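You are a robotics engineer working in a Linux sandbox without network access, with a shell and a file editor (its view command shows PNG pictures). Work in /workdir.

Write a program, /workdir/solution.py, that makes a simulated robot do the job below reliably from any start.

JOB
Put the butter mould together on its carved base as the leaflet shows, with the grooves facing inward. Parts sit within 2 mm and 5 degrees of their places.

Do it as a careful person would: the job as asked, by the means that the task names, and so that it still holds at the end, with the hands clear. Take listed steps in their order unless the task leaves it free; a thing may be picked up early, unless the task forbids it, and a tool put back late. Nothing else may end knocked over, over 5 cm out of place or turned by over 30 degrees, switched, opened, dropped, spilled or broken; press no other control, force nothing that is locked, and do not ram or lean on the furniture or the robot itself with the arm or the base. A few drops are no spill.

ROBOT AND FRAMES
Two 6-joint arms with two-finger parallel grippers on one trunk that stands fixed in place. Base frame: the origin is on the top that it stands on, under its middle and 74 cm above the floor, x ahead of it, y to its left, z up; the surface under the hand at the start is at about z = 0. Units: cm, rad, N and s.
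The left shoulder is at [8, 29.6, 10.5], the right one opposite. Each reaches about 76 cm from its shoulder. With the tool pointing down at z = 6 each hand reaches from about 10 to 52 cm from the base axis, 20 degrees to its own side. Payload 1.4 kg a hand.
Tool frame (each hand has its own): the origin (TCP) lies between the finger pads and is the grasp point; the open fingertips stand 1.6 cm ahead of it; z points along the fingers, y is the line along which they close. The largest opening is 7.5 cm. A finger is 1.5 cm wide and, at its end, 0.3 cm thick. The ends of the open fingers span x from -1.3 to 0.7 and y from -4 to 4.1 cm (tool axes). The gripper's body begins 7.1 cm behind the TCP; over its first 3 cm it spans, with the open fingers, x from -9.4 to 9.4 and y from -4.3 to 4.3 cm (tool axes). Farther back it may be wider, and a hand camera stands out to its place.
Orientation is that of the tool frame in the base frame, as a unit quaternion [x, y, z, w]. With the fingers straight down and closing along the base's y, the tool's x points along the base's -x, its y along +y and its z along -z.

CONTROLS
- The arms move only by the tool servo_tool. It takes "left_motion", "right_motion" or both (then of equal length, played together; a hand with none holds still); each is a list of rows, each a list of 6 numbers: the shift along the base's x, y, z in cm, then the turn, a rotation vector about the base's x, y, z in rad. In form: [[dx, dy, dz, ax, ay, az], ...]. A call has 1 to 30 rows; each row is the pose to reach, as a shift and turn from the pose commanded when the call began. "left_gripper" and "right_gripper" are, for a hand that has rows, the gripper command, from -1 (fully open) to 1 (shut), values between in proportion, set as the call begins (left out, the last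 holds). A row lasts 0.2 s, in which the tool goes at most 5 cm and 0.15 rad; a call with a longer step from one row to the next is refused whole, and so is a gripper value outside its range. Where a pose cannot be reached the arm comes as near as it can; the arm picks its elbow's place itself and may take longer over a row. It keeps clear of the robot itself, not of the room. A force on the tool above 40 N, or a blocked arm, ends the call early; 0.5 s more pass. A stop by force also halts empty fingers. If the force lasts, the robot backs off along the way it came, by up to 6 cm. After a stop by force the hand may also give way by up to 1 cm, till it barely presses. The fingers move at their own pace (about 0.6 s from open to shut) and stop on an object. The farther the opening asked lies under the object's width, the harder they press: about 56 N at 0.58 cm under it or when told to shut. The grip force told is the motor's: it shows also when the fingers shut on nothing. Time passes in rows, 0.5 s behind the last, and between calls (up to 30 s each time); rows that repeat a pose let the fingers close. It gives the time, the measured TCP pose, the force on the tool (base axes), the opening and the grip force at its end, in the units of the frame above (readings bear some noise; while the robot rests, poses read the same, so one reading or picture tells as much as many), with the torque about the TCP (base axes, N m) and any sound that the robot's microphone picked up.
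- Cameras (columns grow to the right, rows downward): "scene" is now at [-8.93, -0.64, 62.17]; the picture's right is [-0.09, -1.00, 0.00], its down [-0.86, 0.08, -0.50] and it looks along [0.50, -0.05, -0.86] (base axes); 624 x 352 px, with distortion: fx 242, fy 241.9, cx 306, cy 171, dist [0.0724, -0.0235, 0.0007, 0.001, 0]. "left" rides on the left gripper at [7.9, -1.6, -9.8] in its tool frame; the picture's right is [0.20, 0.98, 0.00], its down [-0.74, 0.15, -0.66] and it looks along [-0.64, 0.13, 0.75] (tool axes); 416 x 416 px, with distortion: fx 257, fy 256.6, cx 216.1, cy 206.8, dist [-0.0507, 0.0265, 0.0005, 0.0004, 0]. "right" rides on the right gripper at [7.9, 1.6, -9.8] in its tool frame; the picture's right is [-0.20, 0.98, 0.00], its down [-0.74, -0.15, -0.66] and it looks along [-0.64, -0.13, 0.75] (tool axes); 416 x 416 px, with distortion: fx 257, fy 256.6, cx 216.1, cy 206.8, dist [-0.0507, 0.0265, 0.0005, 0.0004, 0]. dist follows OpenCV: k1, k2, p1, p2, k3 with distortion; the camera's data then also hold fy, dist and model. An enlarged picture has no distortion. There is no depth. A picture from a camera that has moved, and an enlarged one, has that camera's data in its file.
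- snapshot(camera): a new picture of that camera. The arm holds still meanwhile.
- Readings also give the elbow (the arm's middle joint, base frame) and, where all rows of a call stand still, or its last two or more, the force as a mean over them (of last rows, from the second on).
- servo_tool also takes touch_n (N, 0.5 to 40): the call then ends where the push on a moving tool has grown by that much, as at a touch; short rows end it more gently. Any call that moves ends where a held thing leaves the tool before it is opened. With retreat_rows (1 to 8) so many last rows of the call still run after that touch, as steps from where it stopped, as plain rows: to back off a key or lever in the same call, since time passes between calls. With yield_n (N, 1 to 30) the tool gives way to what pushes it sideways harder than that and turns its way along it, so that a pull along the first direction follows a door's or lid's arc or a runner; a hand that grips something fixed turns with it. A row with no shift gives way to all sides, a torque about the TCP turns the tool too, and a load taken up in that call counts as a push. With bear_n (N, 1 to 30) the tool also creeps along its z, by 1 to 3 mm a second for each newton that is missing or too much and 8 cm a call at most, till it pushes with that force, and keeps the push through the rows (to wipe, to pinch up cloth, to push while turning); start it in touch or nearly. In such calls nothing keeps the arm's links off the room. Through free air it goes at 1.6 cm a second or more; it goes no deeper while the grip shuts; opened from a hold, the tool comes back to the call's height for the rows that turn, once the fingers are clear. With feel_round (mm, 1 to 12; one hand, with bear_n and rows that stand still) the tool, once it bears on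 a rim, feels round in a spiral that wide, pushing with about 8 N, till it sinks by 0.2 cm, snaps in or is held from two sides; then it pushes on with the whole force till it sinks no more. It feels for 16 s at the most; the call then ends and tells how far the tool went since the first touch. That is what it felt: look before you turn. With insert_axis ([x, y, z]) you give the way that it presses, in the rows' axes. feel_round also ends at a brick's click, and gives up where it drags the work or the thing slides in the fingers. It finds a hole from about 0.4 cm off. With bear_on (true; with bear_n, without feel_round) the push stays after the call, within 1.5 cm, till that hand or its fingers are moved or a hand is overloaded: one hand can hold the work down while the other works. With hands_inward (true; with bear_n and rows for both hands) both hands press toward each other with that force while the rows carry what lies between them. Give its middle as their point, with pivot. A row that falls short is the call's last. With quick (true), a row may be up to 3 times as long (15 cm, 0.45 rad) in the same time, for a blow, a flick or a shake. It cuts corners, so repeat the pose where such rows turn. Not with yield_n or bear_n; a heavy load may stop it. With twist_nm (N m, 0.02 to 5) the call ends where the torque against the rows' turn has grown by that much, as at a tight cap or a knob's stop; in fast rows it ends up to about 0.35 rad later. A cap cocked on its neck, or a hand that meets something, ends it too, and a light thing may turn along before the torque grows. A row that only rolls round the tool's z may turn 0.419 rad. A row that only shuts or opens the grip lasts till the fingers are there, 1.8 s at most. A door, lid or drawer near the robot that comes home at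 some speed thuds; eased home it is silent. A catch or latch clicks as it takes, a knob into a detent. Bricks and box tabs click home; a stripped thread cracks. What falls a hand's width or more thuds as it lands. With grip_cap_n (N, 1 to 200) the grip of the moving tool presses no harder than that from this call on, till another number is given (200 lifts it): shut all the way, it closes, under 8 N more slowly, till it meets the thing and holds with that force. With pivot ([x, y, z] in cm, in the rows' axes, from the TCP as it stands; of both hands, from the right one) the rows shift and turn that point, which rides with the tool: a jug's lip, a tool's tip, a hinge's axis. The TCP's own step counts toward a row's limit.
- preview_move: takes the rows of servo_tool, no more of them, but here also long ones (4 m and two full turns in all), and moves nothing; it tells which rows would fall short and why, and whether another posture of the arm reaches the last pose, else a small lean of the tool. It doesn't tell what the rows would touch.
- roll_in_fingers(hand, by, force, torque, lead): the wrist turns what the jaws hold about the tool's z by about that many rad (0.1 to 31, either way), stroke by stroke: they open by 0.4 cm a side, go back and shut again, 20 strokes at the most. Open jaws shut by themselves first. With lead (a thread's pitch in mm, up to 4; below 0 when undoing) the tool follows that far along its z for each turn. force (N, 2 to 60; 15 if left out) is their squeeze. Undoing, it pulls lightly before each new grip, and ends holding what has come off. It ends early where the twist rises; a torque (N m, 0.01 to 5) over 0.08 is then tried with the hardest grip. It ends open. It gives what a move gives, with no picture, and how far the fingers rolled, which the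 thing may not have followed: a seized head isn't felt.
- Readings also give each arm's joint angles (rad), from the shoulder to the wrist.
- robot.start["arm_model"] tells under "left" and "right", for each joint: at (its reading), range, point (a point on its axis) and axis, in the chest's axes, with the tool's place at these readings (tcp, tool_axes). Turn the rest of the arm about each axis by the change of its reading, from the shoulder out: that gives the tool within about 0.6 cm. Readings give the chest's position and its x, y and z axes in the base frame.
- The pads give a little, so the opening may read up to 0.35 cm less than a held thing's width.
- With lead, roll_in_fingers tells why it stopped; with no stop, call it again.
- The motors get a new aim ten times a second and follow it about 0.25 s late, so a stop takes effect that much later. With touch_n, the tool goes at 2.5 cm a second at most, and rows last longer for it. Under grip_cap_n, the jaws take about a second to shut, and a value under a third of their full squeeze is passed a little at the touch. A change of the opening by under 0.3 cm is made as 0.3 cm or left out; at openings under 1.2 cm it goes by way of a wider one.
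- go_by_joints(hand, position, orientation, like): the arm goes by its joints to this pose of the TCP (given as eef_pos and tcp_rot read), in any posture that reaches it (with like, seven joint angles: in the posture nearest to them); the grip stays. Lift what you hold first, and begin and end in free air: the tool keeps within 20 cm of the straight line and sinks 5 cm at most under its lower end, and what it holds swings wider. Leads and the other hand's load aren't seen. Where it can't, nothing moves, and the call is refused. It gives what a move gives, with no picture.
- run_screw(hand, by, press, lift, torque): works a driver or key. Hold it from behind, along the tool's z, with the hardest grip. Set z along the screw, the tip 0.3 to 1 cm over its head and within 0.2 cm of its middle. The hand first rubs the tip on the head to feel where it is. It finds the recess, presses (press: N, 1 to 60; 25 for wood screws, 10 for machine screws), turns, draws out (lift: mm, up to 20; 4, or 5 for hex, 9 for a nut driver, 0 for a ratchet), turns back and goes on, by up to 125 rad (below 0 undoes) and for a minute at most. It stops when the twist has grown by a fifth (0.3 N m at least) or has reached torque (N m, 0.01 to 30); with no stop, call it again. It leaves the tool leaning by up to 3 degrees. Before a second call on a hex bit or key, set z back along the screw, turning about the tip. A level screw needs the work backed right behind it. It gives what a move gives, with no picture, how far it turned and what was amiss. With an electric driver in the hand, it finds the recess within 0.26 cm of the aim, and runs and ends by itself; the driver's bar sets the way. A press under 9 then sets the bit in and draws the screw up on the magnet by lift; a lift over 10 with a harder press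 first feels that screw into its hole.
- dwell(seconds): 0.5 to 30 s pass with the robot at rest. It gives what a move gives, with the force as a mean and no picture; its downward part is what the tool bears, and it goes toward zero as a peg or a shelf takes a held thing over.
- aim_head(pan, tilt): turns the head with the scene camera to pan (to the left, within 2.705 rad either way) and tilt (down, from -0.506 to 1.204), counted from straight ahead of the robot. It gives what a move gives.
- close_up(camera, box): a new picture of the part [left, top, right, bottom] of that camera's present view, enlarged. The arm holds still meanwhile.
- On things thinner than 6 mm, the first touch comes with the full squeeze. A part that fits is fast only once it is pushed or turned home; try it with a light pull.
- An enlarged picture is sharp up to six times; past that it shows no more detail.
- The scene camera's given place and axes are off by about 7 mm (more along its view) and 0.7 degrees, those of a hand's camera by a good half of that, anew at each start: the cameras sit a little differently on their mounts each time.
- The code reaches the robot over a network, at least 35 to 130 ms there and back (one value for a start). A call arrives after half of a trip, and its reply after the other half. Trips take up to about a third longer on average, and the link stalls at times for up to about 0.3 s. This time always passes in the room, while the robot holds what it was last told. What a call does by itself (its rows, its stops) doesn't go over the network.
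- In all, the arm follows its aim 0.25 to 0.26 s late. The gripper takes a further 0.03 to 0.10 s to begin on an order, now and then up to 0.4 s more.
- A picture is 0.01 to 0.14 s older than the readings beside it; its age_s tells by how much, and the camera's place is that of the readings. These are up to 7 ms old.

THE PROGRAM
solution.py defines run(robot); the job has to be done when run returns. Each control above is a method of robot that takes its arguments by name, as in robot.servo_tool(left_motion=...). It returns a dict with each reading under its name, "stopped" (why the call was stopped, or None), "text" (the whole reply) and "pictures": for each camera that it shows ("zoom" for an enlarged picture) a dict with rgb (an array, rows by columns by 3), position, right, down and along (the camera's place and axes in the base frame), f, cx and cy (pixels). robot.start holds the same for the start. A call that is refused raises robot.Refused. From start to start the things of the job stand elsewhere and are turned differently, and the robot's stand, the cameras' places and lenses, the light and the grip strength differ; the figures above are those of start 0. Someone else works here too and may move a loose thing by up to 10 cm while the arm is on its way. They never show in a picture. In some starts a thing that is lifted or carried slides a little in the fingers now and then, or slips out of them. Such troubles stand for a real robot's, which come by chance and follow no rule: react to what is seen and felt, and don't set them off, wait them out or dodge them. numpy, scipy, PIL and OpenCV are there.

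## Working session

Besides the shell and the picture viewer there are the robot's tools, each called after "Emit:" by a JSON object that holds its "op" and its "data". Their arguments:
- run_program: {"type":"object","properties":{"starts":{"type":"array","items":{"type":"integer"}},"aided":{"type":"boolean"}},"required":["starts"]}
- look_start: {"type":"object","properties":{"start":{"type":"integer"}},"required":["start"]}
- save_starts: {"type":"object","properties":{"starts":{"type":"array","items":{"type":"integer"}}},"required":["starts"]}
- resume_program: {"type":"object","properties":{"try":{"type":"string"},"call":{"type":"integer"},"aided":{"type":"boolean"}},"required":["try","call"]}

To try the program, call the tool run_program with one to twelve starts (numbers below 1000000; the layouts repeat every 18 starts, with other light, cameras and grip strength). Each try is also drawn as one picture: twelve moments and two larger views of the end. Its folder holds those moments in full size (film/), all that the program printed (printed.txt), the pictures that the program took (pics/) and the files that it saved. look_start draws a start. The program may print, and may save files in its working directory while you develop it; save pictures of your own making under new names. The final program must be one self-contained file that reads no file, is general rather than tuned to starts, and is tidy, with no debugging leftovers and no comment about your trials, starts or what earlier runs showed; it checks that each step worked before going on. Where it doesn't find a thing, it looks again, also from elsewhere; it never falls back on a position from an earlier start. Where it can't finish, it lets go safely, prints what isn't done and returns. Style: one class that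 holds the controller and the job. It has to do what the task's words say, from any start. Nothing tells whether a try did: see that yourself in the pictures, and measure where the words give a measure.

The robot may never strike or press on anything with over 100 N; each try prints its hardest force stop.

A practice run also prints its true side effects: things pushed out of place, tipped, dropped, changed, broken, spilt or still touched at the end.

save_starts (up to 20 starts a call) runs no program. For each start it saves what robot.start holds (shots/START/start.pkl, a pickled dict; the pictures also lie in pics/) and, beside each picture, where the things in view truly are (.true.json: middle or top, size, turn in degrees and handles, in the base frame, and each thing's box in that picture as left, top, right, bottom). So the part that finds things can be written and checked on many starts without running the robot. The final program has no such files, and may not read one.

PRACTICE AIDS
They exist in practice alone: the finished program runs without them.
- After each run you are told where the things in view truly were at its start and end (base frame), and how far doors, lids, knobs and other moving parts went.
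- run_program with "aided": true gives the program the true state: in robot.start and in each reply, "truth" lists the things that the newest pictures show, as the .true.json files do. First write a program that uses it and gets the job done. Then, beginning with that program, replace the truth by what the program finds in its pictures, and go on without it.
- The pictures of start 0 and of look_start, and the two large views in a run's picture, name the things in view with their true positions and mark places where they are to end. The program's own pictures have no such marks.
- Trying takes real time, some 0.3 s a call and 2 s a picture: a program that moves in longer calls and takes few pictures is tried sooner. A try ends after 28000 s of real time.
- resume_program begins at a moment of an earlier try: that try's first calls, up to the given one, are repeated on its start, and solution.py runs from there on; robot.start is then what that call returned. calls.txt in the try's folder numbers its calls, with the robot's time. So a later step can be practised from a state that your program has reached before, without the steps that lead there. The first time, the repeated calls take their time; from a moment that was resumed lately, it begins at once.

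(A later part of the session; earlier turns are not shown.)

```bash
cd /workdir && cat src/m_core.py src/n_survey.py
```

```text
# ---------------------------------------------------------------- the controller and the job

COUNTS = {"base": 1, "plunger": 1, "side": 2, "board": 2, "tie": 2}
FOLDED = np.array([0, -0.5, 0, 1.45, 0, 0])
HEADROOM = 8.5
REGRIP = 7.0
ROUNDS = 24
FIRST_DOUBT = np.diag(np.repeat([1.2, 0.02, 0.03], [3, 3, 6]) ** 2)
SHAKE = np.array([0.012, 0.012, -0.012, 0.02, -0.02, 0.02])


class MouldBuilder:
    """Drives both arms and the cameras, and does the job. A step that fails raises RuntimeError."""

    def __init__(self, robot):
        self.robot, self.readings = robot, robot.start
        self.troubles = (RuntimeError, ValueError, IndexError, robot.Refused)
        self.chance = np.random.default_rng(1)
        self.arms = [self.new_arm(name) for name in SHOULDERS]
        self.head = Record(pose=np.eye(4), tint=TABLE_TINT, aim=robot.start["head pan, tilt"], wide=None)
        self.parts, self.riders, self.room, self.failed_grips = [], [], [], []
        self.table = self.bare = self.first_place = self.last_grip = None

    # ------------------------------------------------------------ arms

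    def new_arm(self, name):
        """root and bias correct the readings to where the arm truly is; doubt is their covariance."""
        home, aim, picture = pose(SHOULDERS[name]), self.read_pose(name), self.readings["pictures"][name]
        arm = Record(name=name, home=home, aim=aim, root=home, bias=np.zeros(6), load=None, opening=FULL_OPENING,
                     doubt=FIRST_DOUBT, sag=np.zeros(6), lost=False, tint=TABLE_TINT,
                     looked_from=posture(home, aim), mount=inverse(aim) @ camera_pose(picture), mount_fit=0)
        self.calibrate(arm, picture)
        return arm

    def calibrate(self, arm, picture):
        mount, share = true_mount(picture, arm.mount, self.width(arm))
        if share > max(arm.mount_fit, 0.4):
            arm.mount, arm.mount_fit = mount, share

    def read_pose(self, name):
        return pose(self.readings[f"{name}_eef_pos"], Rotation.from_quat(self.readings[f"{name}_tcp_rot"]).as_matrix())

    def width(self, arm):
        return self.readings[f"{arm.name}_gripper_width"]

    def angles(self, arm):
        return posture(arm.home, self.read_pose(arm.name))

    def frames(self, arm, angles=None):
        return chain(arm.root, (self.angles(arm) if angles is None else angles) + arm.bias)

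    def tool(self, arm):
        return self.frames(arm)[6]

    def angles_for(self, arm, tools):
        return posture(arm.root, tools) - arm.bias

    def body(self, arm):
        frames = self.frames(arm)
        return [Record(pose=frames[6], shape=PAWS)] + [Record(pose=frames[k], shape=s) for k, s in LIMBS.items()]

    def fixtures(self):
        return POLE + [Record(pose=arm.home, shape=FOOT) for arm in self.arms]

    def room_for(self, arm, angles, opening, grip=None, without=None, floor=0.0, others=True):
        """The free distance round the arm in each posture. grip is a load's shape and pose in the hand."""
        frames = self.frames(arm, angles)
        other = next(other for other in self.arms if other is not arm)
        parts = [part for part in self.parts if part is not without and part is not arm.load]
        things = self.room + POLE + parts + (self.body(other) if others else [])
        spheres = np.r_[LIMB_BALLS[6], finger_balls(opening)]
        if grip is not None:
            load = balls(grip.shape, 0.1)
            spheres = np.r_[spheres, np.c_[carry(grip.pose, load[:, :3]), load[:, 3]]]
        free = [clearance(frames[:, 6], spheres, things + self.fixtures()[len(POLE):], floor),
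                clearance(inverse(frames[:, 1]) @ frames[:, 6], spheres, [Record(pose=np.eye(4), shape=LIMBS[1])]) + 1]
        free += [clearance(frames[:, k], LIMB_BALLS[k], things) for k in (1, 2, 3)]
        return np.min(free, 0)

    def room_now(self, arm, angles, floor=0.0):
        if arm.load is None:
            return self.room_for(arm, angles, arm.opening, floor=floor)
        return self.room_for(arm, angles, self.width(arm), Record(shape=arm.load.shape, pose=arm.load.in_hand), floor=floor)

    # ------------------------------------------------------------ moving

    def command(self, arm, tools, **options):
        """Plays the read-frame poses as rows. Tells whether they all ran."""
        rows = [gap(tool, arm.aim).round(5).tolist() for tool in tools]
        reply = self.readings = self.robot.servo_tool(**{f"{arm.name}_motion": rows}, **options)
        complete = not reply["stopped"] and not any("out of reach" in key for key in reply)
        arm.aim = tools[-1] if complete else self.read_pose(arm.name)
        if arm.load is not None:
            arm.load.pose = self.tool(arm) @ arm.load.in_hand
            if self.width(arm) < arm.load.width - 0.55:
                self.forget(arm.load)
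                kind, arm.load = arm.load.kind, None
                raise RuntimeError(f"the {kind} slipped out of the fingers")
        return complete

    def drive(self, arm, goal, pace=3.5):
        """Moves the joints straight to the posture, by at most pace cm a row, easing in and out."""
        arm.sag = np.zeros(6)
        path = np.linspace(posture(arm.home, arm.aim), goal, 30)
        tools = chain(arm.home, path)[:, 6]
        steps = np.array([gap(b, a) for a, b in zip(tools, tools[1:])])
        effort = np.maximum(np.linalg.norm(steps[:, :3], axis=1), np.linalg.norm(steps[:, 3:], axis=1) * 26)
        done = np.r_[0, np.cumsum(effort + 1e-9)] / pace
        count = int(done[-1]) + 1
        marks = np.r_[0.4, np.arange(count) + 1.2, count + 0.6] / (count + 0.6) * done[-1]
        rows = np.stack([np.interp(marks, done, column) for column in path.T], -1)
        for part in np.array_split(chain(arm.home, rows)[:, 6], -(-len(rows) // 20)):
            if not self.command(arm, part):
                raise RuntimeError(f"the {arm.name} arm was stopped: {self.readings['stopped'] or 'out of reach'}")

    def route(self, arm, goal, margin, floor):
        """Postures that lead to the goal in straight joint moves that keep the margin, where the ends allow it."""
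        ends = np.array([self.angles(arm), goal])
        allowed = self.room_now(arm, ends, floor) - 0.15

        def passable(first, second):
            line = np.linspace(first, second, int(norm((second - first) * SWEEP) / 1.5) + 2)
            away = np.linalg.norm((line[:, None] - ends) * SWEEP, axis=2)
            needed = np.minimum((allowed + 0.15 * np.maximum(away - 12, 0)).min(1), margin)
            return (self.room_now(arm, line, floor) >= needed).all()

        if passable(*ends):
            return [goal]
        shares = self.chance.uniform(-0.3, 1.3, (400, 1)).clip(0, 1)
        scatter = self.chance.normal((0, -0.5, 0.1, 0, 0, 0), (0.4, 0.6, 0.6, 0.4, 0.3, 0.4), (400, 6))
        nodes = ends[0] + (ends[1] - ends[0]) * shares + scatter * self.chance.uniform(0.05, 1, (400, 1))
        nodes = nodes[leeway(nodes) > 0.04]
        nodes = np.r_[ends, nodes[self.room_now(arm, nodes, floor) > min(allowed.min() + 1, margin)][:150]]
        lengths = np.linalg.norm((nodes[:, None] - nodes) * SWEEP, axis=2) + 3
        lengths[0, 1] = lengths[1, 0] = 0
        checked = set()
        for _ in range(600):
            onward = dijkstra(lengths, indices=1, return_predecessors=True)[1]
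            if onward[0] < 0:
                break
            path = [0]
            while path[-1] != 1:
                path.append(onward[path[-1]])
            for a, b in zip(path, path[1:]):
                if (a, b) not in checked and not passable(nodes[a], nodes[b]):
                    lengths[a, b] = lengths[b, a] = 0
                    break
                checked.add((a, b))
            else:
                return nodes[path[1:]]
        raise RuntimeError(f"no free way for the {arm.name} arm")

    def travel(self, arm, goal, margin=2.0, floor=HEADROOM, pace=3.5):
        if not leeway(goal) >= 0:
            raise RuntimeError(f"out of the {arm.name} arm's reach")
        for stop in self.route(arm, goal, margin, floor):
            self.drive(arm, stop, pace)

    def raised(self, arm, tool, subject=None):
        """A posture close above the tool pose, over everything on the table and with the subject in view."""
        outward = unit((tool[:3, 3] - arm.root[:3, 3]) * (1, 1, 0))
        moves = np.array(list(itertools.product(np.arange(0, 19, 1.5), (0, 3, 7, 12), np.arange(-0.27, 0.9, 0.09))))
        tools = np.array([nudge(tool, np.r_[Z * up - outward * back, np.cross(outward, Z) * tilt])
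                          for up, back, tilt in moves])
        angles = self.angles_for(arm, tools)
        usable = leeway(angles) > 0.005
        if not usable.any():
            raise RuntimeError(f"the {arm.name} arm cannot rise")
        angles = angles[usable]
        costs = np.abs(moves[usable]) @ (0.3, 0.7, 10) + 100 * np.maximum(0.05 - leeway(angles), 0)
        if subject is not None:
            points = (inverse(tools[usable] @ arm.mount) @ subject.pose)[:, :3] @ np.c_[corners(subject.shape.bounds), [1] * 8].T
            costs += 30 * ramp(np.abs(points[:, :2]).max(1) / np.maximum(points[:, 2], 1), 0.6, 0.9).mean(1)
        return angles[np.argmin(costs - 10 * np.minimum(self.room_now(arm, angles, HEADROOM), 2.2))]

    def rise(self, arm):
        if self.room_now(arm, self.angles(arm)[None], HEADROOM)[0] < 1.5:
            self.travel(arm, self.raised(arm, self.tool(arm)), 1.0, 0.0, 2.0)

    def park(self, arm, azimuth=0.6):
        goal = FOLDED + np.eye(6)[0] * azimuth * np.sign(arm.home[1, 3])
        if norm(self.angles(arm) - goal) > 0.1:
            self.rise(arm)
            self.travel(arm, goal)

    def set_opening(self, arm, opening):
        self.command(arm, [arm.aim], **{f"{arm.name}_gripper": float(np.clip(1 - 2 * opening / FULL_OPENING, -1, 1))})
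        arm.opening = opening

    # ------------------------------------------------------------ the scene camera

    def scene_view(self, picture):
        self.head.tint = table_tint(picture["rgb"], self.head.tint)
        return veil(make_view(picture, self.head, camera_pose(picture), self.head.tint), self.robot_blocks())

    def turn_head(self, pan):
        """A wide view, with the head turned by pan from where it looks at the work."""
        aim = np.add(self.head.aim, (pan, 0))
        if norm(aim - self.readings["head pan, tilt"]) > 0.02:
            self.readings = self.robot.aim_head(pan=float(aim[0]), tilt=float(aim[1]))
        picture = self.robot.snapshot(camera="scene")["pictures"]["scene"]
        if self.head.wide is not None:
            motion = camera_pose(picture) @ inverse(self.head.wide.mount)
            self.head.pose = motion @ self.head.pose @ inverse(motion)
        self.head.wide = self.scene_view(picture)
        return self.head.wide

    def head_link(self):
        return link(self.head, None, self.head.pose, (0.5, 0.5, 0.5, 0.01, 0.01, 0.01), self.head.wide.mount[:3, 3])

    def zoom_box(self, box, power):
        """The box of the wide view, widened to the picture's proportions and enlarged by power at most."""
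        size = self.head.wide.size
        span = size * np.clip(((box[2:] - box[:2] + 10) / size).max(), 1 / power, 1)
        corner = np.clip((box[:2] + box[2:] - span) / 2, 0, size - span)
        return np.r_[corner, corner + span].astype(int)

    def zoom(self, box):
        return self.scene_view(self.robot.close_up(camera="scene", box=box.tolist())["pictures"]["zoom"])

    def robot_blocks(self):
        return self.fixtures() + [piece for arm in self.arms for piece in self.body(arm)]

    def standing(self):
        return [part for part in self.parts if part.in_hand is None]

    def map_room(self):
        """Finds the table, the walls and the leaflet."""
        views = [self.turn_head(pan) for pan in (0.6, -0.6, 0)]
        layers = np.any([map_layers(view, self.robot_blocks()) for view in views], 0)
        layers[..., 1:] &= ~layers[..., :1]
        rim = table_outline(layers)
        self.table = cv2.fillConvexPoly(np.zeros(layers.shape[:2], np.uint8), rim, 1)
        self.room = find_walls(layers, rim) + find_leaflet(layers, self.table)
        self.bare = cv2.morphologyEx(layers[..., 0].astype(np.uint8), cv2.MORPH_CLOSE, disc(2))
        self.bare &= cv2.erode(self.table, disc(6))

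    def on_the_table(self, view):
        """Where the view looks at the table within the arms' reach, and not at the leaflet."""
        places = ground_point(view, np.dstack(np.meshgrid(*map(np.arange, view.size))), 2)
        cells = ((places[..., :2] - MAP_CORNER) / CELL).astype(np.float32)
        inside = cv2.remap(self.table, cells[..., 0], cells[..., 1], cv2.INTER_NEAREST) > 0
        near = np.min([np.linalg.norm(places - arm.home[:3, 3], axis=-1) for arm in self.arms], 0) < 82
        faces = [block(thing.pose, (-21, 21, 0, 1, 0.5, 30)) for thing in self.room if thing.pose[2, 2] < 0.99]
        loads = [block(arm.load.pose, (arm.load.shape.bounds.T + (-2, 2)).ravel()) for arm in self.arms if arm.load]
        return inside & near & (silhouette(view, faces + loads) == 0)

    def missing(self):
        return [kind for kind, count in COUNTS.items() if sum(part.kind == kind for part in self.parts) < count]

    def close_views(self, wide):
        """Enlarged views of all the wood and brass that the wide view shows on the table."""
        tinted = (wide.red + 0.25 * wide.yellow > 0.17) & (wide.yellow > 0) & self.on_the_table(wide)
        boxes = []
        for patch in sorted(patches(wide, tinted, 4), key=lambda patch: -norm(patch.box[2:] - patch.box[:2])):
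            if not any((box[:2] < patch.box[:2] - 4).all() and (box[2:] > patch.box[2:] + 4).all() for box in boxes):
                boxes.append(self.zoom_box(patch.box, 3.5))
        return [self.zoom(box) for box in boxes]

    def identify(self, views):
        """Adds the parts that the views show and that aren't known yet."""
        found, sought = [], {kind: SHAPES[kind] for kind in self.missing()}
        if self.riders:
            sought["base"] = loaded_base(self.riders)
        for view in views:
            region, tried = self.on_the_table(view), []
            for _ in range(8):
                fresh = [patch for patch in patches(view, wood_left(view, self.parts + found) & region, 5)
                         if in_frame(view, patch.box.reshape(2, 2), 1).all()
                         and not any(norm(patch.box - box) < 8 for box in tried)]
                if not fresh:
                    break
                tried.append(fresh[0].box)
                part = spot(view, fresh[0], sought, self.parts + found)
                found += [part] if part else []
        for part in sorted(found, key=lambda part: (part.kind != "base", -part.share)):
            if part.kind in self.missing():
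                part.shape = SHAPES[part.kind]
                self.parts.append(part)
            while part.kind == "base" and self.riders:
                self.parts.append(self.riders.pop())
                self.parts[-1].pose = part.pose @ self.parts[-1].rest

    def search_seats(self, views):
        """Adds a missing part that has fallen into its seat."""
        kind = self.next_kind()
        for seat in self.free_seats(kind) if kind in self.missing() and self.named("base") else ():
            part = new_part(kind, seat)
            part.on_base, part.seat = True, seat
            self.parts.append(part)
            seen, share = self.measure_seat(part, views)
            if seen > 25 and share > 0.8:
                return self.check_seat(part, views)
            self.forget(part)

    def refit(self, views, reaches):
        parts = self.standing()
        result = fit(views, parts, [self.head_link()] + [self.part_link(part) for part in parts], reaches, 4)
        self.accept()
        return result

    def gone(self, wide):
        """The parts in whose places the wide view shows the table."""
        table = np.hypot(wide.red, wide.yellow) < 0.11
        masks = [(part, silhouette(wide, [part]) > 0) for part in self.standing()]
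        return [part for part, mask in masks if (table & mask).sum() > (0.25 if part.kind == "base" else 0.55) * mask.sum()]

    def watch(self):
        for part in self.gone(self.turn_head(0)):
            raise RuntimeError(f"a {part.kind} has been moved")

    def forget_moved(self, wide, views):
        """Forgets the parts that the pictures don't show in their places."""
        for part in sorted(self.gone(wide), key=lambda part: part.kind != "base"):
            self.forget(part)
        result = self.refit(views, (6, 4, 3, 2))
        for part in self.standing():
            if part.seat is None and doubted(result, part, 0.55):
                self.forget(part)
        for part in self.standing():
            if part.seat is not None and (doubted(result, part, 0.65) or misfit(part.kind, part.rest, part.seat) > 1):
                self.check_seat(part, views)

    def forget(self, part):
        """Drops what is known of a part's place. Parts that are seated on a forgotten base are kept as its riders."""
        if part.kind == "base":
            self.riders += [other for other in self.parts if other.seat is not None]
            self.parts = [other for other in self.parts if not other.on_base]
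        self.parts = [other for other in self.parts if other is not part]

    def survey(self):
        """Clears the view and finds all the parts."""
        for arm in self.arms:
            if self.table is None:
                self.drive(arm, FOLDED + np.eye(6)[0] * self.angles(arm)[0])
        for arm in self.arms:
            self.park(arm)
            if arm.lost:
                arm.root, arm.bias, arm.doubt, arm.lost = arm.home, np.zeros(6), FIRST_DOUBT, False
        if self.table is None:
            self.map_room()
        for pan in (0, 0.5, -0.5):
            wide = self.turn_head(pan)
            views = self.close_views(wide)
            self.forget_moved(wide, views)
            self.identify(views)
            self.refit(views, (3, 2, 2))
            self.search_seats(views)
            if not self.missing():
                break
        else:
            self.riders = self.riders[:-1]
            raise RuntimeError("cannot find: " + ", ".join(self.missing()))
        if pan:
            self.turn_head(0)
        if self.first_place is None:
            self.first_place = self.base().pose
```

```bash
cd /workdir && cat src/o_plan.py src/p_look.py
```

```text
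    # ------------------------------------------------------------ planning

    def named(self, kind):
        return [part for part in self.parts if part.kind == kind]

    def base(self):
        return self.named("base")[0]

    def effort(self, arm, stations, margin):
        """What it costs to pass through these sets of tool poses.

        It is more near the joints' limits, when slanted, and where the hand's camera looks past the table.
        """
        free = leeway(self.angles_for(arm, np.array(stations))).min(0)
        height, camera_height = stations[0][..., 2, 3], (stations[0] @ arm.mount)[..., 2, 3]
        costs = 60 * np.maximum(0.25 - free, 0) ** 2 + 200 * np.maximum(margin - free, 0) + 2 * (1 + stations[0][..., 2, 2])
        return np.where(free > 0.005, costs + np.maximum(1.5 * height - camera_height - 1.5, 0), np.inf)

    def access(self, arm, tools, openings, lift, without, margin):
        """What it costs to stand in each tool pose, to back off from it and to rise from it by lift."""
        stations = [tools, backed_off(tools, HOVER), lifted(tools, lift)]
        costs = self.effort(arm, stations, margin)
        for opening, station in itertools.product(np.unique(openings), stations):
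            chosen = np.flatnonzero(np.isfinite(costs) & (openings == opening))
            if len(chosen):
                free = self.room_for(arm, self.angles_for(arm, station[chosen]), opening, without=without, others=False)
                costs[chosen] += np.where(free > (-0.2 if arm.load else 0), 0.5 * np.maximum(1 - free, 0), np.inf)
        return costs

    def ways_to_take(self, arm, part, margin):
        """For each grip, the best tool pose and opening. Closing askew on a thin part turns it into line.

        Grips like those that have led to trouble cost more.
        """
        grips = GRIPS[part.kind]
        ways = Record(grips=grips, costs=np.full(len(grips.costs), np.inf), tools=grips.tools.copy(), openings=grips.widths + 0)
        others = [other for other in self.parts if other is not part] + self.room + self.fixtures()
        for twist in TWISTS:
            frames = np.array([swing(place, Z * twist * DEG) for place in carry(part.pose, grips.pads)]) @ part.pose
            tools = frames @ grips.tools
            openings = np.minimum(opening_for(grips.widths) + abs(twist) / 12, FULL_OPENING)
            costs = self.access(arm, tools, openings, 2.0, None if twist else part, margin) + grips.costs
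            if twist:
                free = (grips.widths < 2) & (clearance(frames, balls(part.shape, 0), others) > 0.5)
                costs += np.where(free, 3 + abs(twist) / 15, np.inf)
            for failed in self.failed_grips:
                steps = np.abs(tools - failed.tool)[:, :3]
                costs += 3 * (failed.arm is arm) * (steps[..., :3].max((1, 2)) < 0.3) * (steps[..., 3].max(1) < 2)
            better = costs < ways.costs
            ways.costs[better], ways.tools[better], ways.openings[better] = costs[better], tools[better], openings[better]
        return ways

    def seat_costs(self, arm, part, seats, grips, margin):
        """The cost of setting the part into each of the seats with each of the grips."""
        slant = 1 + grips.tools[:, 2, 2]
        own = np.where(slant < 0.55, 8 * slant + 100 * np.maximum(slant - 0.22, 0) + 2 * grips.costs, np.inf)
        return np.array([own + self.access(arm, lifted(self.base().pose @ seat, 0.1) @ grips.tools,
                                           grips.widths + 0.6, DEPTHS[part.kind] + 0.5, part, margin) for seat in seats])

    def resting_places(self, part):
        """Poses on bare table, where the part can be put down to be taken in another way."""
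        cells = np.argwhere(cv2.erode(self.bare, disc(norm(part.shape.bounds[1, :2]) + 1)))[:, ::-1]
        places = cell_place(self.chance.permutation(cells))
        reach = np.min([np.linalg.norm(places - arm.root[:2, 3], axis=1) for arm in self.arms], 0)
        rests = [np.eye(3)]
        if part.rest[2, 2] < 0.9:
            rests += [part.rest[:3, :3], turn(TIPPED[part.kind]), turn(-TIPPED[part.kind])]
        frames = np.array([on_table(part.kind, turn(Z * self.chance.uniform(0, 7)) @ rests[k % len(rests)], place)
                           for k, place in enumerate(places[(reach > 16) & (reach < 55) & (places[:, 0] > 8)][:600])])
        frames = frames.reshape(-1, 4, 4)
        others = self.room + self.fixtures() + [other for other in self.parts if other is not part]
        return frames[clearance(frames, balls(part.shape, 0), others) > 4]

    def rest_costs(self, arm, places, grips, margin):
        """The cost of each grip at each resting place, with only the table in the way. Crowded places cost more."""
        costs = np.full((len(places), len(grips.tools)), np.inf)
        spheres = np.r_[LIMB_BALLS[6], finger_balls(4)]
        stances = np.unique(places[:, 2].round(2), axis=0, return_inverse=True)[1].ravel()
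        for stance in set(stances):
            rows = np.flatnonzero(stances == stance)
            free = np.flatnonzero(clearance(places[rows[0]] @ grips.tools, spheres, [], 0) > 0.02)
            tools = places[rows, None] @ grips.tools[free]
            costs[np.ix_(rows, free)] = self.effort(arm, [tools, lifted(tools, 4)], margin) + grips.costs[free]
        apart = np.min([np.linalg.norm(places[:, :2, 3] - part.pose[:2, 3], axis=1) for part in self.parts], 0)
        return costs + np.interp(apart, (8, 20, 60), (1.2, 0, 0.6))[:, None]

    def onward_costs(self, part, seats, places):
        """For each resting place, the cost of bringing the part on to a seat, by way of more such places if need be."""
        grips = GRIPS[part.kind]
        resting = np.hstack([self.rest_costs(arm, places, grips, 0.12) for arm in self.arms])
        holding = np.hstack([self.seat_costs(arm, part, seats, grips, 0.08).min(0) for arm in self.arms])
        for _ in range(3):
            onward = (resting + holding).min(1)
            holding = np.minimum(holding, (resting + onward[:, None]).min(0, initial=np.inf) + REGRIP)
        return onward

    def plan(self, part, seats, arms, margin, direct=True):
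        """The best way to bring the part to one of the seats or, failing that, to a resting place."""
        seats, turned = zip(*[(seat, same) for seat in seats for same in alike(part.kind, seat)])
        choices = []
        for arm in arms:
            if arm.load is part:
                choices.append((arm, Record(grips=present_grip(part), costs=[0], tools=[self.tool(arm)], openings=[0])))
            else:
                choices.append((arm, self.ways_to_take(arm, part, margin)))

        def best(arm, ways, costs, goals, labels):
            row, grip = np.unravel_index((costs + ways.costs).argmin(), costs.shape)
            return Record(cost=costs[row, grip] + ways.costs[grip], arm=arm, tool=ways.tools[grip], row=row,
                          opening=ways.openings[grip], grip=ways.grips.tools[grip], width=ways.grips.widths[grip],
                          goal=goals[row], seat=labels[row])

        options = [best(arm, ways, self.seat_costs(arm, part, turned, ways.grips, margin), turned, seats)
                   for arm, ways in choices if direct]
        detour = part.kind != "base" and all(option.cost > REGRIP for option in options)
        places = self.resting_places(part) if detour else []
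        if len(places):
            onward = self.onward_costs(part, turned, places)[:, None] + REGRIP
            for arm, ways in choices:
                costs = self.rest_costs(arm, places, ways.grips, margin) + onward
                for _ in range(30):
                    option = best(arm, ways, costs, places, [None] * len(places))
                    if self.access(arm, (option.goal @ option.grip)[None], np.array([option.width + 1]), 4, part, margin)[0] < np.inf:
                        options.append(option)
                        break
                    costs[option.row] = np.inf
        return min(options, key=lambda option: option.cost, default=Record(cost=np.inf))

    def awkwardness(self, frame):
        """What the hardest seat costs, by reach alone, if the base stands in this pose."""
        arm, worst = min(self.arms, key=lambda arm: norm(arm.home[:3, 3] - frame[:3, 3])), 0
        for kind, seat in [(kind, seat) for kind in SEATS for seat in SEATS[kind]]:
            grips = GRIPS[kind].tools[(GRIPS[kind].tools[:, 2, 2] < -0.7) & (GRIPS[kind].costs < 0.9)]
            tools = np.array([frame @ same @ grips for same in alike(kind, seat)])
            costs = self.effort(arm, [tools, backed_off(tools, HOVER), lifted(tools, DEPTHS[kind] + 1)], 0.1)
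            worst = max(worst, (costs + 8 * (1 + grips[:, 2, 2])).min())
        return min(worst, 20)

    def handier_place(self):
        """Where a seat is awkward to reach: a better pose for the empty base, close to where it first stood."""
        base = self.base()
        now = self.awkwardness(base.pose)
        if now < 2.5 or any(part.on_base for part in self.parts):
            return None
        others = self.room + self.fixtures() + [part for part in self.parts if part is not base]
        options = [(now - 1, None)]
        for shift, way, yaw in itertools.product((2, 3.6), np.arange(12) * 30 * DEG, np.arange(-20, 21, 10) * DEG):
            place = nudge(self.first_place, np.r_[turn(Z * way) @ X * shift, Z * yaw])
            free = clearance(np.array([blend(base.pose, place, s) for s in (0.25, 0.5, 0.75, 1)]), balls(base.shape, 0), others)
            if free.min() > 1:
                options.append((self.awkwardness(place) + 0.05 * shift + 0.5 * abs(yaw) + 0.2 * (5 - free[-1]), place))
        return min(options, key=lambda option: option[0])[1]

    # ------------------------------------------------------------ the hand cameras

    def hand_view(self, arm):
        picture = self.robot.snapshot(camera=arm.name)["pictures"][arm.name]
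        if arm.mount_fit < 0.7 and arm.load is None:
            self.calibrate(arm, picture)
        arm.tint = table_tint(picture["rgb"], arm.tint)
        hand = Record(pose=self.tool(arm))
        fingers = Record(pose=hand.pose, shape=hand_shape(self.width(arm)))
        return veil(make_view(picture, hand, arm.mount, arm.tint), [fingers], only=True)

    def scene_close(self, things):
        points = np.concatenate([carry(thing.pose, corners(thing.shape.bounds + [-Z, 3 * Z])) for thing in things])
        spots = project(self.head.wide, points)[0]
        return self.zoom(self.zoom_box(np.r_[spots.min(0), spots.max(0)], 5))

    def sensitivity(self, arm):
        """How the tool moves with the arm's root and with each joint's bias."""
        frames = self.frames(arm)
        place = frames[6, :3, 3]
        joints = [np.r_[np.cross(frame[:3, axis], place - frame[:3, 3]), frame[:3, axis]] for frame, axis in zip(frames, AXES)]
        return np.c_[lever(place - arm.root[:3, 3]), np.transpose(joints)]

    def correct(self, arm, tool, covariance):
        """Shares the gap between the arm's model and the tool as seen among the root and the joints."""
        slope = self.sensitivity(arm)
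        expected = slope @ arm.doubt @ slope.T
        gain = arm.doubt @ slope.T @ np.linalg.inv(expected)
        for _ in range(3):
            step = gain @ gap(tool, self.tool(arm))
            arm.root, arm.bias = nudge(arm.root, step[:6]), arm.bias + step[6:]
        arm.doubt = arm.doubt - gain @ (expected - covariance) @ gain.T

    def part_link(self, part, hand=None):
        if part.in_hand is not None:
            spin = 0.05 if part.kind == "plunger" else 0.008
            return link(part, hand, part.in_hand, (0.25, 0.05, 0.25, 0.008, 0.04, spin), carry(inverse(part.in_hand), PAD))
        if part.on_base:
            return link(part, self.base(), part.rest, (0.08, 0.08, 0.05, 0.015, 0.015, 0.015))
        return table_link(part, 0.15 if part.kind == "base" else 0.3, 0.01 if part.kind == "base" else 0.03)

    def accept(self, hand=None):
        """Takes the fitted poses as what is expected from now on."""
        for part in self.parts:
            if part.in_hand is not None:
                part.in_hand = part.in_hand if hand is None else inverse(hand.pose) @ part.pose
            elif part.on_base:
                part.rest = inverse(self.base().pose) @ part.pose
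            else:
                part.rest = on_table(part.kind, levelled(part.pose, part.rest), middle_of(part))

    def fit_hand(self, views, bond, reaches):
        links = [bond] + [self.part_link(part, bond.child) for part in self.parts] + [self.head_link()] * (len(views) - 1)
        return fit(views, self.parts, links, reaches)

    def lock_on(self, arm, views):
        """Fits the hand to the parts that stand in its view; first from where it should be, then from farther off."""
        hand, slope = views[0].carrier, self.sensitivity(arm)
        spread = slope @ arm.doubt @ slope.T
        blur = np.sqrt(np.trace(spread[:3, :3]) / 15 ** 2 + np.trace(spread[3:, 3:]))
        bodies, held = self.parts + [hand, self.head], [arm.load] * (arm.load is not None)
        before, bond, outcomes = [body.pose for body in bodies], link(hand, None, hand.pose, spread), []
        for sweep in (0, 2 * blur + 0.05, 2 * blur + 0.15)[int(blur > 0.035):]:
            for body, frame in zip(bodies, before):
                body.pose = frame
            if sweep:
                turn_to_match(views[0], self.standing(), held, sweep)
                for part in held:
                    part.pose = hand.pose @ part.in_hand
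            result = self.fit_hand(views, bond, (14, 9, 5, 3, 2) if sweep else (7, 4, 2.5, 2))
            seen, share = support(result, self.standing(), views[:1])
            self.note(arm, result, sweep)
            if bond.strain < 5 and (share > 0.5 or seen < 15):
                outcomes.append((seen * (share - 0.4), result, [body.pose for body in bodies]))
                if share > 0.72 or seen < 15:
                    break
        _, result, poses = max(outcomes, key=lambda outcome: outcome[0], default=(0, None, before))
        for body, frame in zip(bodies, poses):
            body.pose = frame
        return result

    def refind_load(self, arm, views, result):
        """Seeks a load that has slid or swung in the fingers."""
        part, hand = arm.load, views[0].carrier
        trials = [hand.pose @ pose((x, 0, z)) @ swing(PAD, Y * angle) @ part.in_hand
                  for x, z in ((0, 0), (0, 0.8), (0.8, 0.3), (-0.8, 0.3)) for angle in (0, 0.25, -0.25, 0.5, -0.5)]
        refind(views, self.parts, part, trials, (0.4, 0.4, 0.4, 0.1, 0.1, 0.1), carry(inverse(part.in_hand), PAD))
        part.in_hand = inverse(hand.pose) @ part.pose
        return self.fit_hand(views, result.links[0], (4, 2.5, 2))

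    def look(self, arm, subject, least_share=0.45):
        """Measures the hand and its load against the parts. The subject must be seen where it is expected."""
        moved = min(norm(self.angles(arm) - arm.looked_from), 1.0)
        arm.doubt = arm.doubt + np.diag(np.repeat([0.03 + 0.1 * moved, 0.0005, 0.002 + 0.005 * moved], [3, 3, 6]) ** 2)
        arm.looked_from = self.angles(arm)
        views = [self.hand_view(arm)]
        if subject.on_base or arm.load and subject is self.base():
            views.append(self.scene_close([self.base(), arm.load or subject]))
        result = self.lock_on(arm, views)
        if result and arm.load and (doubted(result, arm.load, 0.4) or doubted(result, arm.load, 0.6, views[1:])):
            result = self.refind_load(arm, views, result)
            self.note(arm, result, -1)
        if result is None or doubted(result, subject, least_share):
            arm.lost = True
            raise RuntimeError(f"the {arm.name} hand does not see the parts where they were")
        self.correct(arm, views[0].carrier.pose, result.covariance[:6, :6])
        self.accept(views[0].carrier)
        if arm.load is not None and doubted(result, arm.load, 0.4):
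            raise RuntimeError(f"cannot tell how the {arm.load.kind} sits in the fingers")
        return views

    def note(self, *_):
        pass

    def measure_seat(self, part, views):
        """Fits a part that stands on the base, beginning at its seat. Gives its support."""
        middle = part.shape.bounds.mean(0)
        place = self.base().pose @ nearest(part.kind, part.seat, part.rest)
        axis = X if part.kind == "side" else Y
        trials = [lifted(place @ swing(middle, axis * angle), rise) for rise in (0, 0.4) for angle in (0, 0.35, -0.35)]
        for tried in (trials[:1], trials):
            seen, share = refind(views, self.parts, part, tried, (0.2, 0.2, 0.2, 0.08, 0.08, 0.08), middle, (5, 3, 2, 2))
            part.rest = inverse(self.base().pose) @ part.pose
            self.trace_seat(part, seen, share)
            if share > 0.75 and misfit(part.kind, part.rest, part.seat) < 1:
                break
        return seen, share

    def check_seat(self, part, views):
        """A part keeps its seat only if the pictures show it there."""
        seen, share = self.measure_seat(part, views)
        if seen > 15 and share < 0.55:
            self.forget(part)
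            raise RuntimeError(f"the {part.kind} is not in its place")
        if seen > 15 and misfit(part.kind, part.rest, part.seat) > 1:
            part.seat = None

    def trace_seat(self, *_):
        pass
```

```bash
cd /workdir && cat src/q_job.py; cat harness.py; cat check.py
```

```text
    # ------------------------------------------------------------ handling

    def aims(self, arm, tools):
        """The joint angles to command for the tool poses, with the arm's sag made up for."""
        angles = self.angles_for(arm, tools) + arm.sag
        if leeway(angles).min() < -0.05:
            raise RuntimeError(f"out of the {arm.name} arm's reach")
        return angles

    def play(self, arm, angles):
        """Plays small steps of the joints, after a move to the first posture if that is farther off."""
        angles, sag = np.clip(angles, LOW, HIGH), arm.sag
        if norm((angles[0] - posture(arm.home, arm.aim)) * np.maximum(SWEEP, 30)) > 2.5:
            self.drive(arm, angles[0], 1.0)
        arm.sag = sag
        self.command(arm, chain(arm.home, angles)[:, 6])

    def glide(self, arm, goal, pace=1.0):
        """Moves the tool to the goal in a straight line."""
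        start = self.tool(arm)
        step = gap(goal, start)
        count = min(int(max(norm(step[:3]), norm(step[3:]) * 20) / pace) + 2, 30)
        self.play(arm, self.aims(arm, np.array([blend(start, goal, (k + 1) / count) for k in range(count)])))

    def settle(self, arm, goal, size=1.0, free=False):
        """Works the joints to and fro round the goal, less and less, so that their friction lets them come to it."""
        angles = self.aims(arm, goal)
        self.play(arm, [angles + size * SHAKE * (1 - k / 8) * (-1) ** k for k in range(8) for _ in range(2)] + [angles])
        if free:
            arm.sag = 0.35 * arm.sag + 0.65 * np.clip(angles - self.angles(arm), -0.02, 0.02)

    def above(self, arm, tool):
        return self.tool(arm)[2, 3] - tool[2, 3]

    def lift(self, arm, height):
        """Raises the hand straight up, as far as the arm allows."""
        tools = np.array([lifted(self.tool(arm), h) for h in np.linspace(0, height, 8)])
        within = np.cumprod(leeway(self.angles_for(arm, tools) + arm.sag) > 0.005).sum()
        if within > 1:
            self.glide(arm, tools[within - 1])

    def take(self, part, seats):
        choice = self.plan(part, seats, self.arms, 0.07)
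        if choice.cost == np.inf:
            raise RuntimeError(f"no way to take the {part.kind}")
        arm, self.last_grip = choice.arm, choice
        for other in self.arms:
            if other is not arm:
                self.park(other)
        self.rise(arm)
        self.set_opening(arm, max(choice.opening, 5))
        self.travel(arm, self.raised(arm, choice.tool, part))
        self.watch()
        self.look(arm, part)
        choice = self.plan(part, seats, [arm], 0.04)
        if choice.cost == np.inf:
            raise RuntimeError(f"no way to take the {part.kind}")
        in_part = inverse(part.pose) @ choice.tool
        self.set_opening(arm, choice.opening)
        self.travel(arm, self.angles_for(arm, backed_off(choice.tool, HOVER)), 1.0, 0.0, 2.0)
        self.look(arm, part)
        self.glide(arm, backed_off(part.pose @ in_part, HOVER - 1))
        self.glide(arm, part.pose @ in_part)
        self.settle(arm, part.pose @ in_part)
        self.trace('at grip', arm, part.pose @ in_part)
        self.set_opening(arm, 0)
        if abs(self.width(arm) - choice.width + 0.1) > 0.35:
            self.set_opening(arm, choice.opening)
            raise RuntimeError(f"the fingers missed the {part.kind}")
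        height = DEPTHS[part.kind] + 1 if part.on_base else 2
        arm.load, part.width, part.in_hand = part, choice.width, inverse(choice.grip)
        part.on_base, part.seat, part.tries = False, None, 0
        self.lift(arm, height)
        return arm

    def trace(self, *_):
        pass

    def release(self, arm, spare):
        part, arm.load = arm.load, None
        part.in_hand = None
        self.set_opening(arm, min(part.width + spare, opening_for(part.width)))
        self.glide(arm, backed_off(self.tool(arm), HOVER))

    def put_down(self, arm, place):
        part = arm.load
        self.travel(arm, self.raised(arm, place @ inverse(part.in_hand)))
        self.watch()
        self.look(arm, part)
        self.travel(arm, self.angles_for(arm, lifted(place, 2.5) @ inverse(part.in_hand)), 1.0, 0.0, 2.0)
        self.look(arm, part)
        self.lower(arm, place)
        self.look(arm, part)

    def let_go(self, arm):
        """Sets the load down on free table, by the arm's readings alone."""
        part, places = arm.load, self.resting_places(arm.load)
        place = places[self.rest_costs(arm, places, present_grip(part), 0.02).argmin()]
        self.rise(arm)
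        self.travel(arm, self.raised(arm, place @ inverse(part.in_hand)))
        self.lower(arm, place)

    def lower(self, arm, place):
        """Sets the load on the table from close by."""
        part = arm.load
        self.glide(arm, lifted(place, 2) @ inverse(part.in_hand))
        for depth in (0.3, 0.8, 1.3):
            goal = lifted(place, -depth) @ inverse(part.in_hand)
            self.glide(arm, goal, 0.5)
            if self.above(arm, goal) > 0.4:
                break
        self.trace('put down', arm, place @ inverse(part.in_hand))
        part.pose = part.rest = on_table(part.kind, place[:3, :3], middle_of(part))
        self.release(arm, SPARE)

    def rim_offset(self, goal):
        """Once both sides stand: how far their upper rim is seen off its true place, beside the goal."""
        sides = [side for side in self.named("side") if side.seat is not None]
        spots = [np.array([goal[0, 3], side.seat[1, 3], RIM]) for side in sides]
        offsets = [carry(side.rest @ inverse(side.seat), spot) - spot for side, spot in zip(sides, spots)]
        return np.mean(offsets, 0) * (1, 1, 0) if len(sides) == 2 else 0 * Z

    def insert(self, arm, seat, goal):
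        """Sets the load into the seat, unless it proves to be held badly for that.

        A tie comes down a little outside its seat and slides in against the sides' steps.
        """
        part, base, depth = arm.load, self.base(), DEPTHS[arm.load.kind]
        outward = X * np.sign(goal[0, 3]) * 0.3 * (part.kind == "tie")

        def tool_at(height, shift=outward):
            return base.pose @ pose(shift + Z * height) @ goal @ inverse(part.in_hand)

        self.travel(arm, self.raised(arm, tool_at(depth + 1.2), base))
        self.watch()
        self.look(arm, base)
        self.travel(arm, self.angles_for(arm, tool_at(depth + 1.2)), 0.8, 0.0, 2.0)
        self.settle(arm, tool_at(depth + 1.2), free=True)
        self.look(arm, base)
        if self.seat_costs(arm, part, [goal], present_grip(part), 0.02).min() == np.inf:
            return
        for attempt in range(5):
            shift = outward + self.chance.normal(0, 0.03 * attempt, 3) * (1, 1, 0)
            self.settle(arm, tool_at(depth + 0.45, shift + self.rim_offset(goal)), free=True)
            self.look(arm, base)
            self.trace('hover seen', arm, tool_at(depth + 0.45, shift + self.rim_offset(goal)))
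            if self.enter(arm, tool_at(depth, shift + self.rim_offset(goal))) and self.push_home(arm, seat, tool_at, outward):
                break
            self.lift(arm, -self.above(arm, tool_at(depth + 0.8)))
        else:
            raise RuntimeError(f"the {part.kind} does not go in")
        part.on_base, part.seat, part.rest, part.pose = True, seat, goal, base.pose @ goal
        self.release(arm, 0.75)
        self.check_seat(part, self.look(arm, part, 0))

    def enter(self, arm, mouth):
        """Works the load down past the tool pose in which it meets the seat's mouth. Tells whether it went in."""
        angles = self.aims(arm, np.array([lifted(mouth, height) for height in np.linspace(0.4, -0.7, 20)]))
        self.play(arm, np.r_[angles + SHAKE * 0.8 * (-1) ** (np.arange(20)[:, None] // 2), angles[-1:]])
        self.trace('entered', arm, lifted(mouth, -0.7))
        if self.above(arm, mouth) > -0.3:
            self.settle(arm, lifted(mouth, -0.7), 1.5)
            self.trace('wiggled', arm, lifted(mouth, -0.7))
        return self.above(arm, mouth) < -0.3

    def push_home(self, arm, seat, tool_at, outward):
        """Lowers a load that has entered its seat, as long as it follows. Tells whether the pictures show it there."""
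        depth = DEPTHS[arm.load.kind]
        for height in np.linspace(depth - 0.7, -0.1, int(depth / 1.5) + 2)[1:]:
            self.glide(arm, tool_at(height), 0.4)
            if self.above(arm, tool_at(height)) > 1.2:
                return False
        for push in (0.4, 0.8):
            if outward.any() or push > 0.4:
                self.settle(arm, tool_at(-0.4 * push, -push * outward), 0.8)
            self.look(arm, self.base())
            self.trace('down seen', arm, tool_at(0, 0 * X))
            guided = depth > 2
            if misfit(arm.load.kind, inverse(self.base().pose) @ arm.load.pose, seat) < (2.5 if guided else 0.5 + push):
                return True
        return False

    # ------------------------------------------------------------ the job

    def free_seats(self, kind):
        return [seat for seat in SEATS[kind] if not any(part.seat is seat for part in self.parts)]

    def next_kind(self):
        return next((kind for kind in SEATS if self.free_seats(kind)), None)

    def choose(self, kind):
        """The next part to take, and the seats that it may go to. Parts of later steps come off the base first."""
        for later in itertools.takewhile(lambda other: other != kind, reversed(SEATS)):
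            for part in self.named(later):
                if part.on_base:
                    return part, SEATS[later]
        loose, seats = [part for part in self.named(kind) if part.seat is None], self.free_seats(kind)
        if len(loose) == 1 or any(part.on_base for part in loose):
            return max(loose, key=lambda part: part.on_base), seats
        costs = np.minimum([[self.plan(part, [seat], self.arms, 0.07).cost for seat in seats] for part in loose], 100)
        index, seat = np.unravel_index((costs + 0.9 * costs[::-1, ::-1]).argmin(), (2, 2))
        return loose[index], [seats[seat]]

    def advance(self, kind):
        """Brings one part to its seat, or to a place on the table where it can be taken better."""
        arm = next((arm for arm in self.arms if arm.load is not None), None)
        if arm is None:
            part, seats = self.choose(kind)
            arm = self.take(part, seats)
        else:
            part, seats = arm.load, self.free_seats(arm.load.kind)
            part.tries += 1
        choice = self.plan(part, seats, [arm], 0.02, part.kind == kind and part.tries < 2)
        if choice.cost == np.inf:
            raise RuntimeError(f"no way to bring the {part.kind} to its place")
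        self.rise(arm)
        if choice.seat is None:
            self.put_down(arm, choice.goal)
        else:
            self.insert(arm, choice.seat, choice.goal)

    def withdraw(self):
        """Draws both hands up out of the work."""
        for arm in self.arms:
            if arm.load is not None and arm.load.kind == "base":
                self.lower(arm, arm.load.rest)
            elif self.room_now(arm, self.angles(arm)[None])[0] < 1:
                self.lift(arm, 3 if arm.load is None else DEPTHS[arm.load.kind] + 1)

    def give_up(self):
        """Sets down what the hands hold, draws them back and tells what is left to do."""
        for arm in self.arms * 3:
            try:
                self.withdraw()
                if arm.load is not None:
                    self.let_go(arm)
                self.park(arm)
            except self.troubles as trouble:
                self.report(trouble)
        left = [f"{len(self.free_seats(kind))} x {kind}" for kind in SEATS if self.free_seats(kind)]
        print("Not done: " + (", ".join(left) or "the last check"))

    def build(self):
        for _ in range(ROUNDS):
            try:
                self.withdraw()
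                self.survey()
                if self.next_kind() is None:
                    print("The butter mould is put together.")
                    return
                place = self.handier_place()
                if place is not None:
                    arm = self.take(self.base(), [inverse(self.base().pose) @ place])
                    self.lower(arm, place)
                    self.look(arm, self.base())
                for _ in range(20):
                    if self.next_kind() is not None:
                        self.advance(self.next_kind())
            except self.troubles as trouble:
                self.report(trouble)
                self.failed_grips += [self.last_grip] if self.last_grip else []
                self.last_grip = None
        self.give_up()

    def report(self, trouble):
        print(trouble)
"""Development wrapper: logs calls, draws overlays."""
import sys
sys.path.insert(0,'/workdir')
from built import *
#TAIL
import pickle,time,traceback
np.set_printoptions(precision=2,suppress=True,linewidth=170)
def draw_marks(marks,scale):
    im=cv2.resize(marks.view.rgb,None,fx=scale,fy=scale,interpolation=cv2.INTER_CUBIC)
    for p,o,me in zip(marks.pixels,marks.open,marks.met):
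        c=(90,90,255) if not o else (0,255,0) if me else (255,0,0)
        cv2.circle(im,tuple(np.round(((p+.5)*scale-.5)*8).astype(int)),8,c,-1,cv2.LINE_AA,3)
    return im
class Log:
    def __init__(s,r): s.r=r; s.start=r.start; s.Refused=r.Refused; s.log=[('start',{},r.start)]
    def __getattr__(s,n):
        def f(**kw):
            x=getattr(s.r,n)(**kw); s.log.append((n,kw,x)); return x
        return f
def fmt(g): return '['+' '.join(f'{v*10:.1f}' for v in g[:3])+' | '+' '.join(f'{np.degrees(v):.2f}' for v in g[3:])+']'
class Dev(MouldBuilder):
    out=None; count=0; folder='.'
    def say(s,*a):
        if s.out is None: s.out=open(s.folder+'/dev.txt','w')
        n=s.robot.i-1 if hasattr(type(s.robot),'replay') else len(s.robot.log)-1
        print(n,f"{s.readings['time']:.0f}s",*a,file=s.out,flush=True)
    def note(s,arm,result,rough):
        s.count+=1
        hand=result.links[0]
        txt=f"  look{s.count} {arm.name[0]} sw={rough:.2f} hand{fmt(gap(hand.child.pose,hand.expected))} st={hand.strain:.1f} "
        txt+=' '.join(f"{p.kind}:{support(result,[p])[0]},{support(result,[p])[1]:.2f}" for p in s.parts if support(result,[p])[0]>10)
        if arm.load is not None: txt+=' load'+fmt(gap(inverse(hand.child.pose)@arm.load.pose@pose(carry(inverse(arm.load.in_hand),PAD)),arm.load.in_hand@pose(carry(inverse(arm.load.in_hand),PAD))))
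        s.say(txt)
        ims=[draw_marks(m,2 if m.view.size[0]==416 else 832/352*.6) for m in result.found]
        if ims:
            h=max(i.shape[0] for i in ims)
            cv2.imwrite(f'{s.folder}/look{s.count:03d}.jpg',np.hstack([np.pad(i,((0,h-i.shape[0]),(0,0),(0,0))) for i in ims])[...,::-1])
    def look(s,arm,subject,*a,**k):
        if not hasattr(s,'snaps'): s.snaps={}
        n=s.robot.i-1 if hasattr(type(s.robot),'replay') else len(s.robot.log)-1
        w=s.head.wide; head=Record(**{**vars(s.head),'wide':None}); head.wide=Record(carrier=head,mount=w.mount,size=w.size,focal=w.focal,centre=w.centre,lens=w.lens)
        s.snaps[s.count+1]=pickle.dumps((n,s.parts,s.arms,head,s.room,arm,subject,a,{k:v for k,v in s.readings.items() if k!='pictures'}))
        return super().look(arm,subject,*a,**k)
    def trace(s,what,arm,goal):
        g=gap(s.tool(arm),goal)
        if arm.load is not None:
            g=gap(arm.load.pose,goal@arm.load.in_hand); R=s.base().pose[:3,:3]; g=np.r_[g[:3]@R,g[3:]@R]
        s.say(what,fmt(g),'F',s.readings[arm.name+'_force'],'w',s.width(arm))
    def trace_seat(s,part,seen,share):
        m=pose(part.shape.bounds.mean(0)); s.say('seat',part.kind,seen,f'{share:.2f}',fmt(gap(part.rest@m,nearest(part.kind,part.seat,part.rest)@m)))
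    def plan(s,part,seats,arms,margin,direct=True):
        o=super().plan(part,seats,arms,margin,direct)
        if o.cost==np.inf: s.say('plan',part.kind,'none'); return o
        s.say(f"plan {part.kind} at {part.pose[:2,3]} n={len(seats)} {o.arm.name} cost {o.cost:.1f} slant {np.degrees(np.arccos(np.clip(-o.grip[2,2],-1,1))):.0f} twist {np.degrees(gap(o.tool,part.pose@o.grip)[5]):.0f} pad {carry(o.grip,PAD)} ->",'seat' if o.seat is not None else 'rest',o.goal[:3,3])
        return o
    def report(s,t):
        s.say('TROUBLE',t); print(len(s.robot.log)-1,t)
    def survey(s):
        try: super().survey()
        finally: s.say('survey:',' '.join(f"{p.kind}({middle_of(p)[0]:.1f},{middle_of(p)[1]:.1f},{middle_of(p)[2]:.1f})"+('S' if p.seat is not None else '' if p.pose[2,2]>.99 else f'T{np.degrees(np.arccos(p.pose[2,2])):.0f}') for p in s.parts))
class Drop(Dev):
    """Lets each kind of part fall once, soon after it is taken."""
    kinds=('side','board','tie','plunger'); top=7
    def take(s,part,seats):
        arm=super().take(part,seats)
        if not hasattr(s,'dropped'): s.dropped=set(); s.luck=np.random.default_rng(int(s.robot.start['pictures']['scene']['rgb'].sum()))
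        if part.kind in s.kinds and part.kind not in s.dropped and (s.luck.random()<.5 or len(s.free_seats(part.kind))==1):
            s.dropped.add(part.kind)
            h=s.luck.uniform(1,s.top); step=np.r_[s.luck.normal(0,1,2),0,s.luck.normal(0,.15,3)]
            try: s.lift(arm,h); s.glide(arm,nudge(s.tool(arm),step))
            except RuntimeError: pass
            s.say('TEST drop',part.kind,round(h+2,1)); s.set_opening(arm,part.width+1); s.lift(arm,4); s.set_opening(arm,0)
        return arm
class Shift(Dev):
    """Spoils the beliefs: as if parts or the base had been moved, and as if loads had slid."""
    def dice(s):
        if not hasattr(s,'luck'): s.luck=np.random.default_rng(int(s.robot.start['pictures']['scene']['rgb'].sum())); s.done=set()
        return s.luck
    def once(s,key,p):
        r=s.dice().random()<p and key not in s.done
        if r: s.done.add(key)
        return r
    def move(s,part):
        d=turn(Z*s.luck.uniform(0,7))@X*s.luck.uniform(1,9); m=pose(d)@swing(middle_of(part),Z*s.luck.normal(0,.2)*(s.luck.random()<.5))
        s.say('TEST move',part.kind,d)
        part.pose=part.rest=m@part.pose
        if part.kind=='base':
            for p in s.parts:
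                if p.on_base: p.pose=part.pose@p.rest
    def take(s,part,seats):
        if not part.on_base and s.once('m'+part.kind,.4): s.move(part)
        arm=super().take(part,seats)
        if part.kind!='base' and s.once('s'+part.kind,.6):
            step=(s.luck.normal(0,.3),0,s.luck.normal(0,.3)); a=s.luck.normal(0,.15)
            s.say('TEST slide',part.kind,np.array(step),round(np.degrees(a)))
            part.in_hand=pose(step)@swing(PAD,Y*a)@part.in_hand
        return arm
    def insert(s,arm,seat,goal):
        if s.once('b'+arm.load.kind,.3): s.move(s.base())
        return super().insert(arm,seat,goal)
class Undo(Dev):
    """Once the ties are on: as if a board were seen out of its seat. Then, the plunger never goes in."""
    def advance(s,kind):
        if kind=='plunger' and not hasattr(s,'undone'):
            s.undone=1; s.named('board')[0].seat=None; s.say('TEST unseat'); return
        return super().advance(kind)
class Quit(Dev):
    """Gives up while a part is held."""
    def insert(s,arm,seat,goal):
        if arm.load.kind=='board':
            s.travel(arm,s.raised(arm,s.base().pose@lifted(goal,7)@inverse(arm.load.in_hand),s.base()))
            s.give_up(); raise KeyError('quit')
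        return super().insert(arm,seat,goal)
def go(robot,cls=Dev,job='build'):
    r=Log(robot); b=cls(r); t=time.time(); c=time.process_time()
    try: getattr(b,job)()
    except Exception: b.say(traceback.format_exc()); print(traceback.format_exc()[-400:])
    print('calls',len(r.log),'real',round(time.time()-t),'cpu',round(time.process_time()-c),'seated',sum(p.seat is not None for p in b.parts))
    pickle.dump(r.log,open('log.pkl','wb')); pickle.dump(getattr(b,'snaps',{}),open('snaps.pkl','wb'))
"""check.py RUNPREFIX: compact summary of dev logs"""
import sys,glob,re,pickle
for d in sorted(glob.glob(f'/workdir/runs/{sys.argv[1]}_start*'),key=lambda d:int(d.split('start')[1])):
    L=open(d+'/dev.txt').read().splitlines()
    c=lambda p:sum(bool(re.search(p,l)) for l in L)
    F=max(max(abs(float(x)) for x in re.search(r'F \[(.*?)\]',l).group(1).split(',')) for l in L if ' F [' in l)
    print(d.split('start')[1],'takes',c('at grip'),'hovers',c('hover seen'),'wiggles',c('wiggled'),'downs',c('down seen'),'rests',c('put down'),'refind',c('sw=-1'),'Fmax',F,[l.split('TROUBLE')[0].split()[0]+l.split('TROUBLE')[1] for l in L if 'TROUBLE' in l][:4])
```

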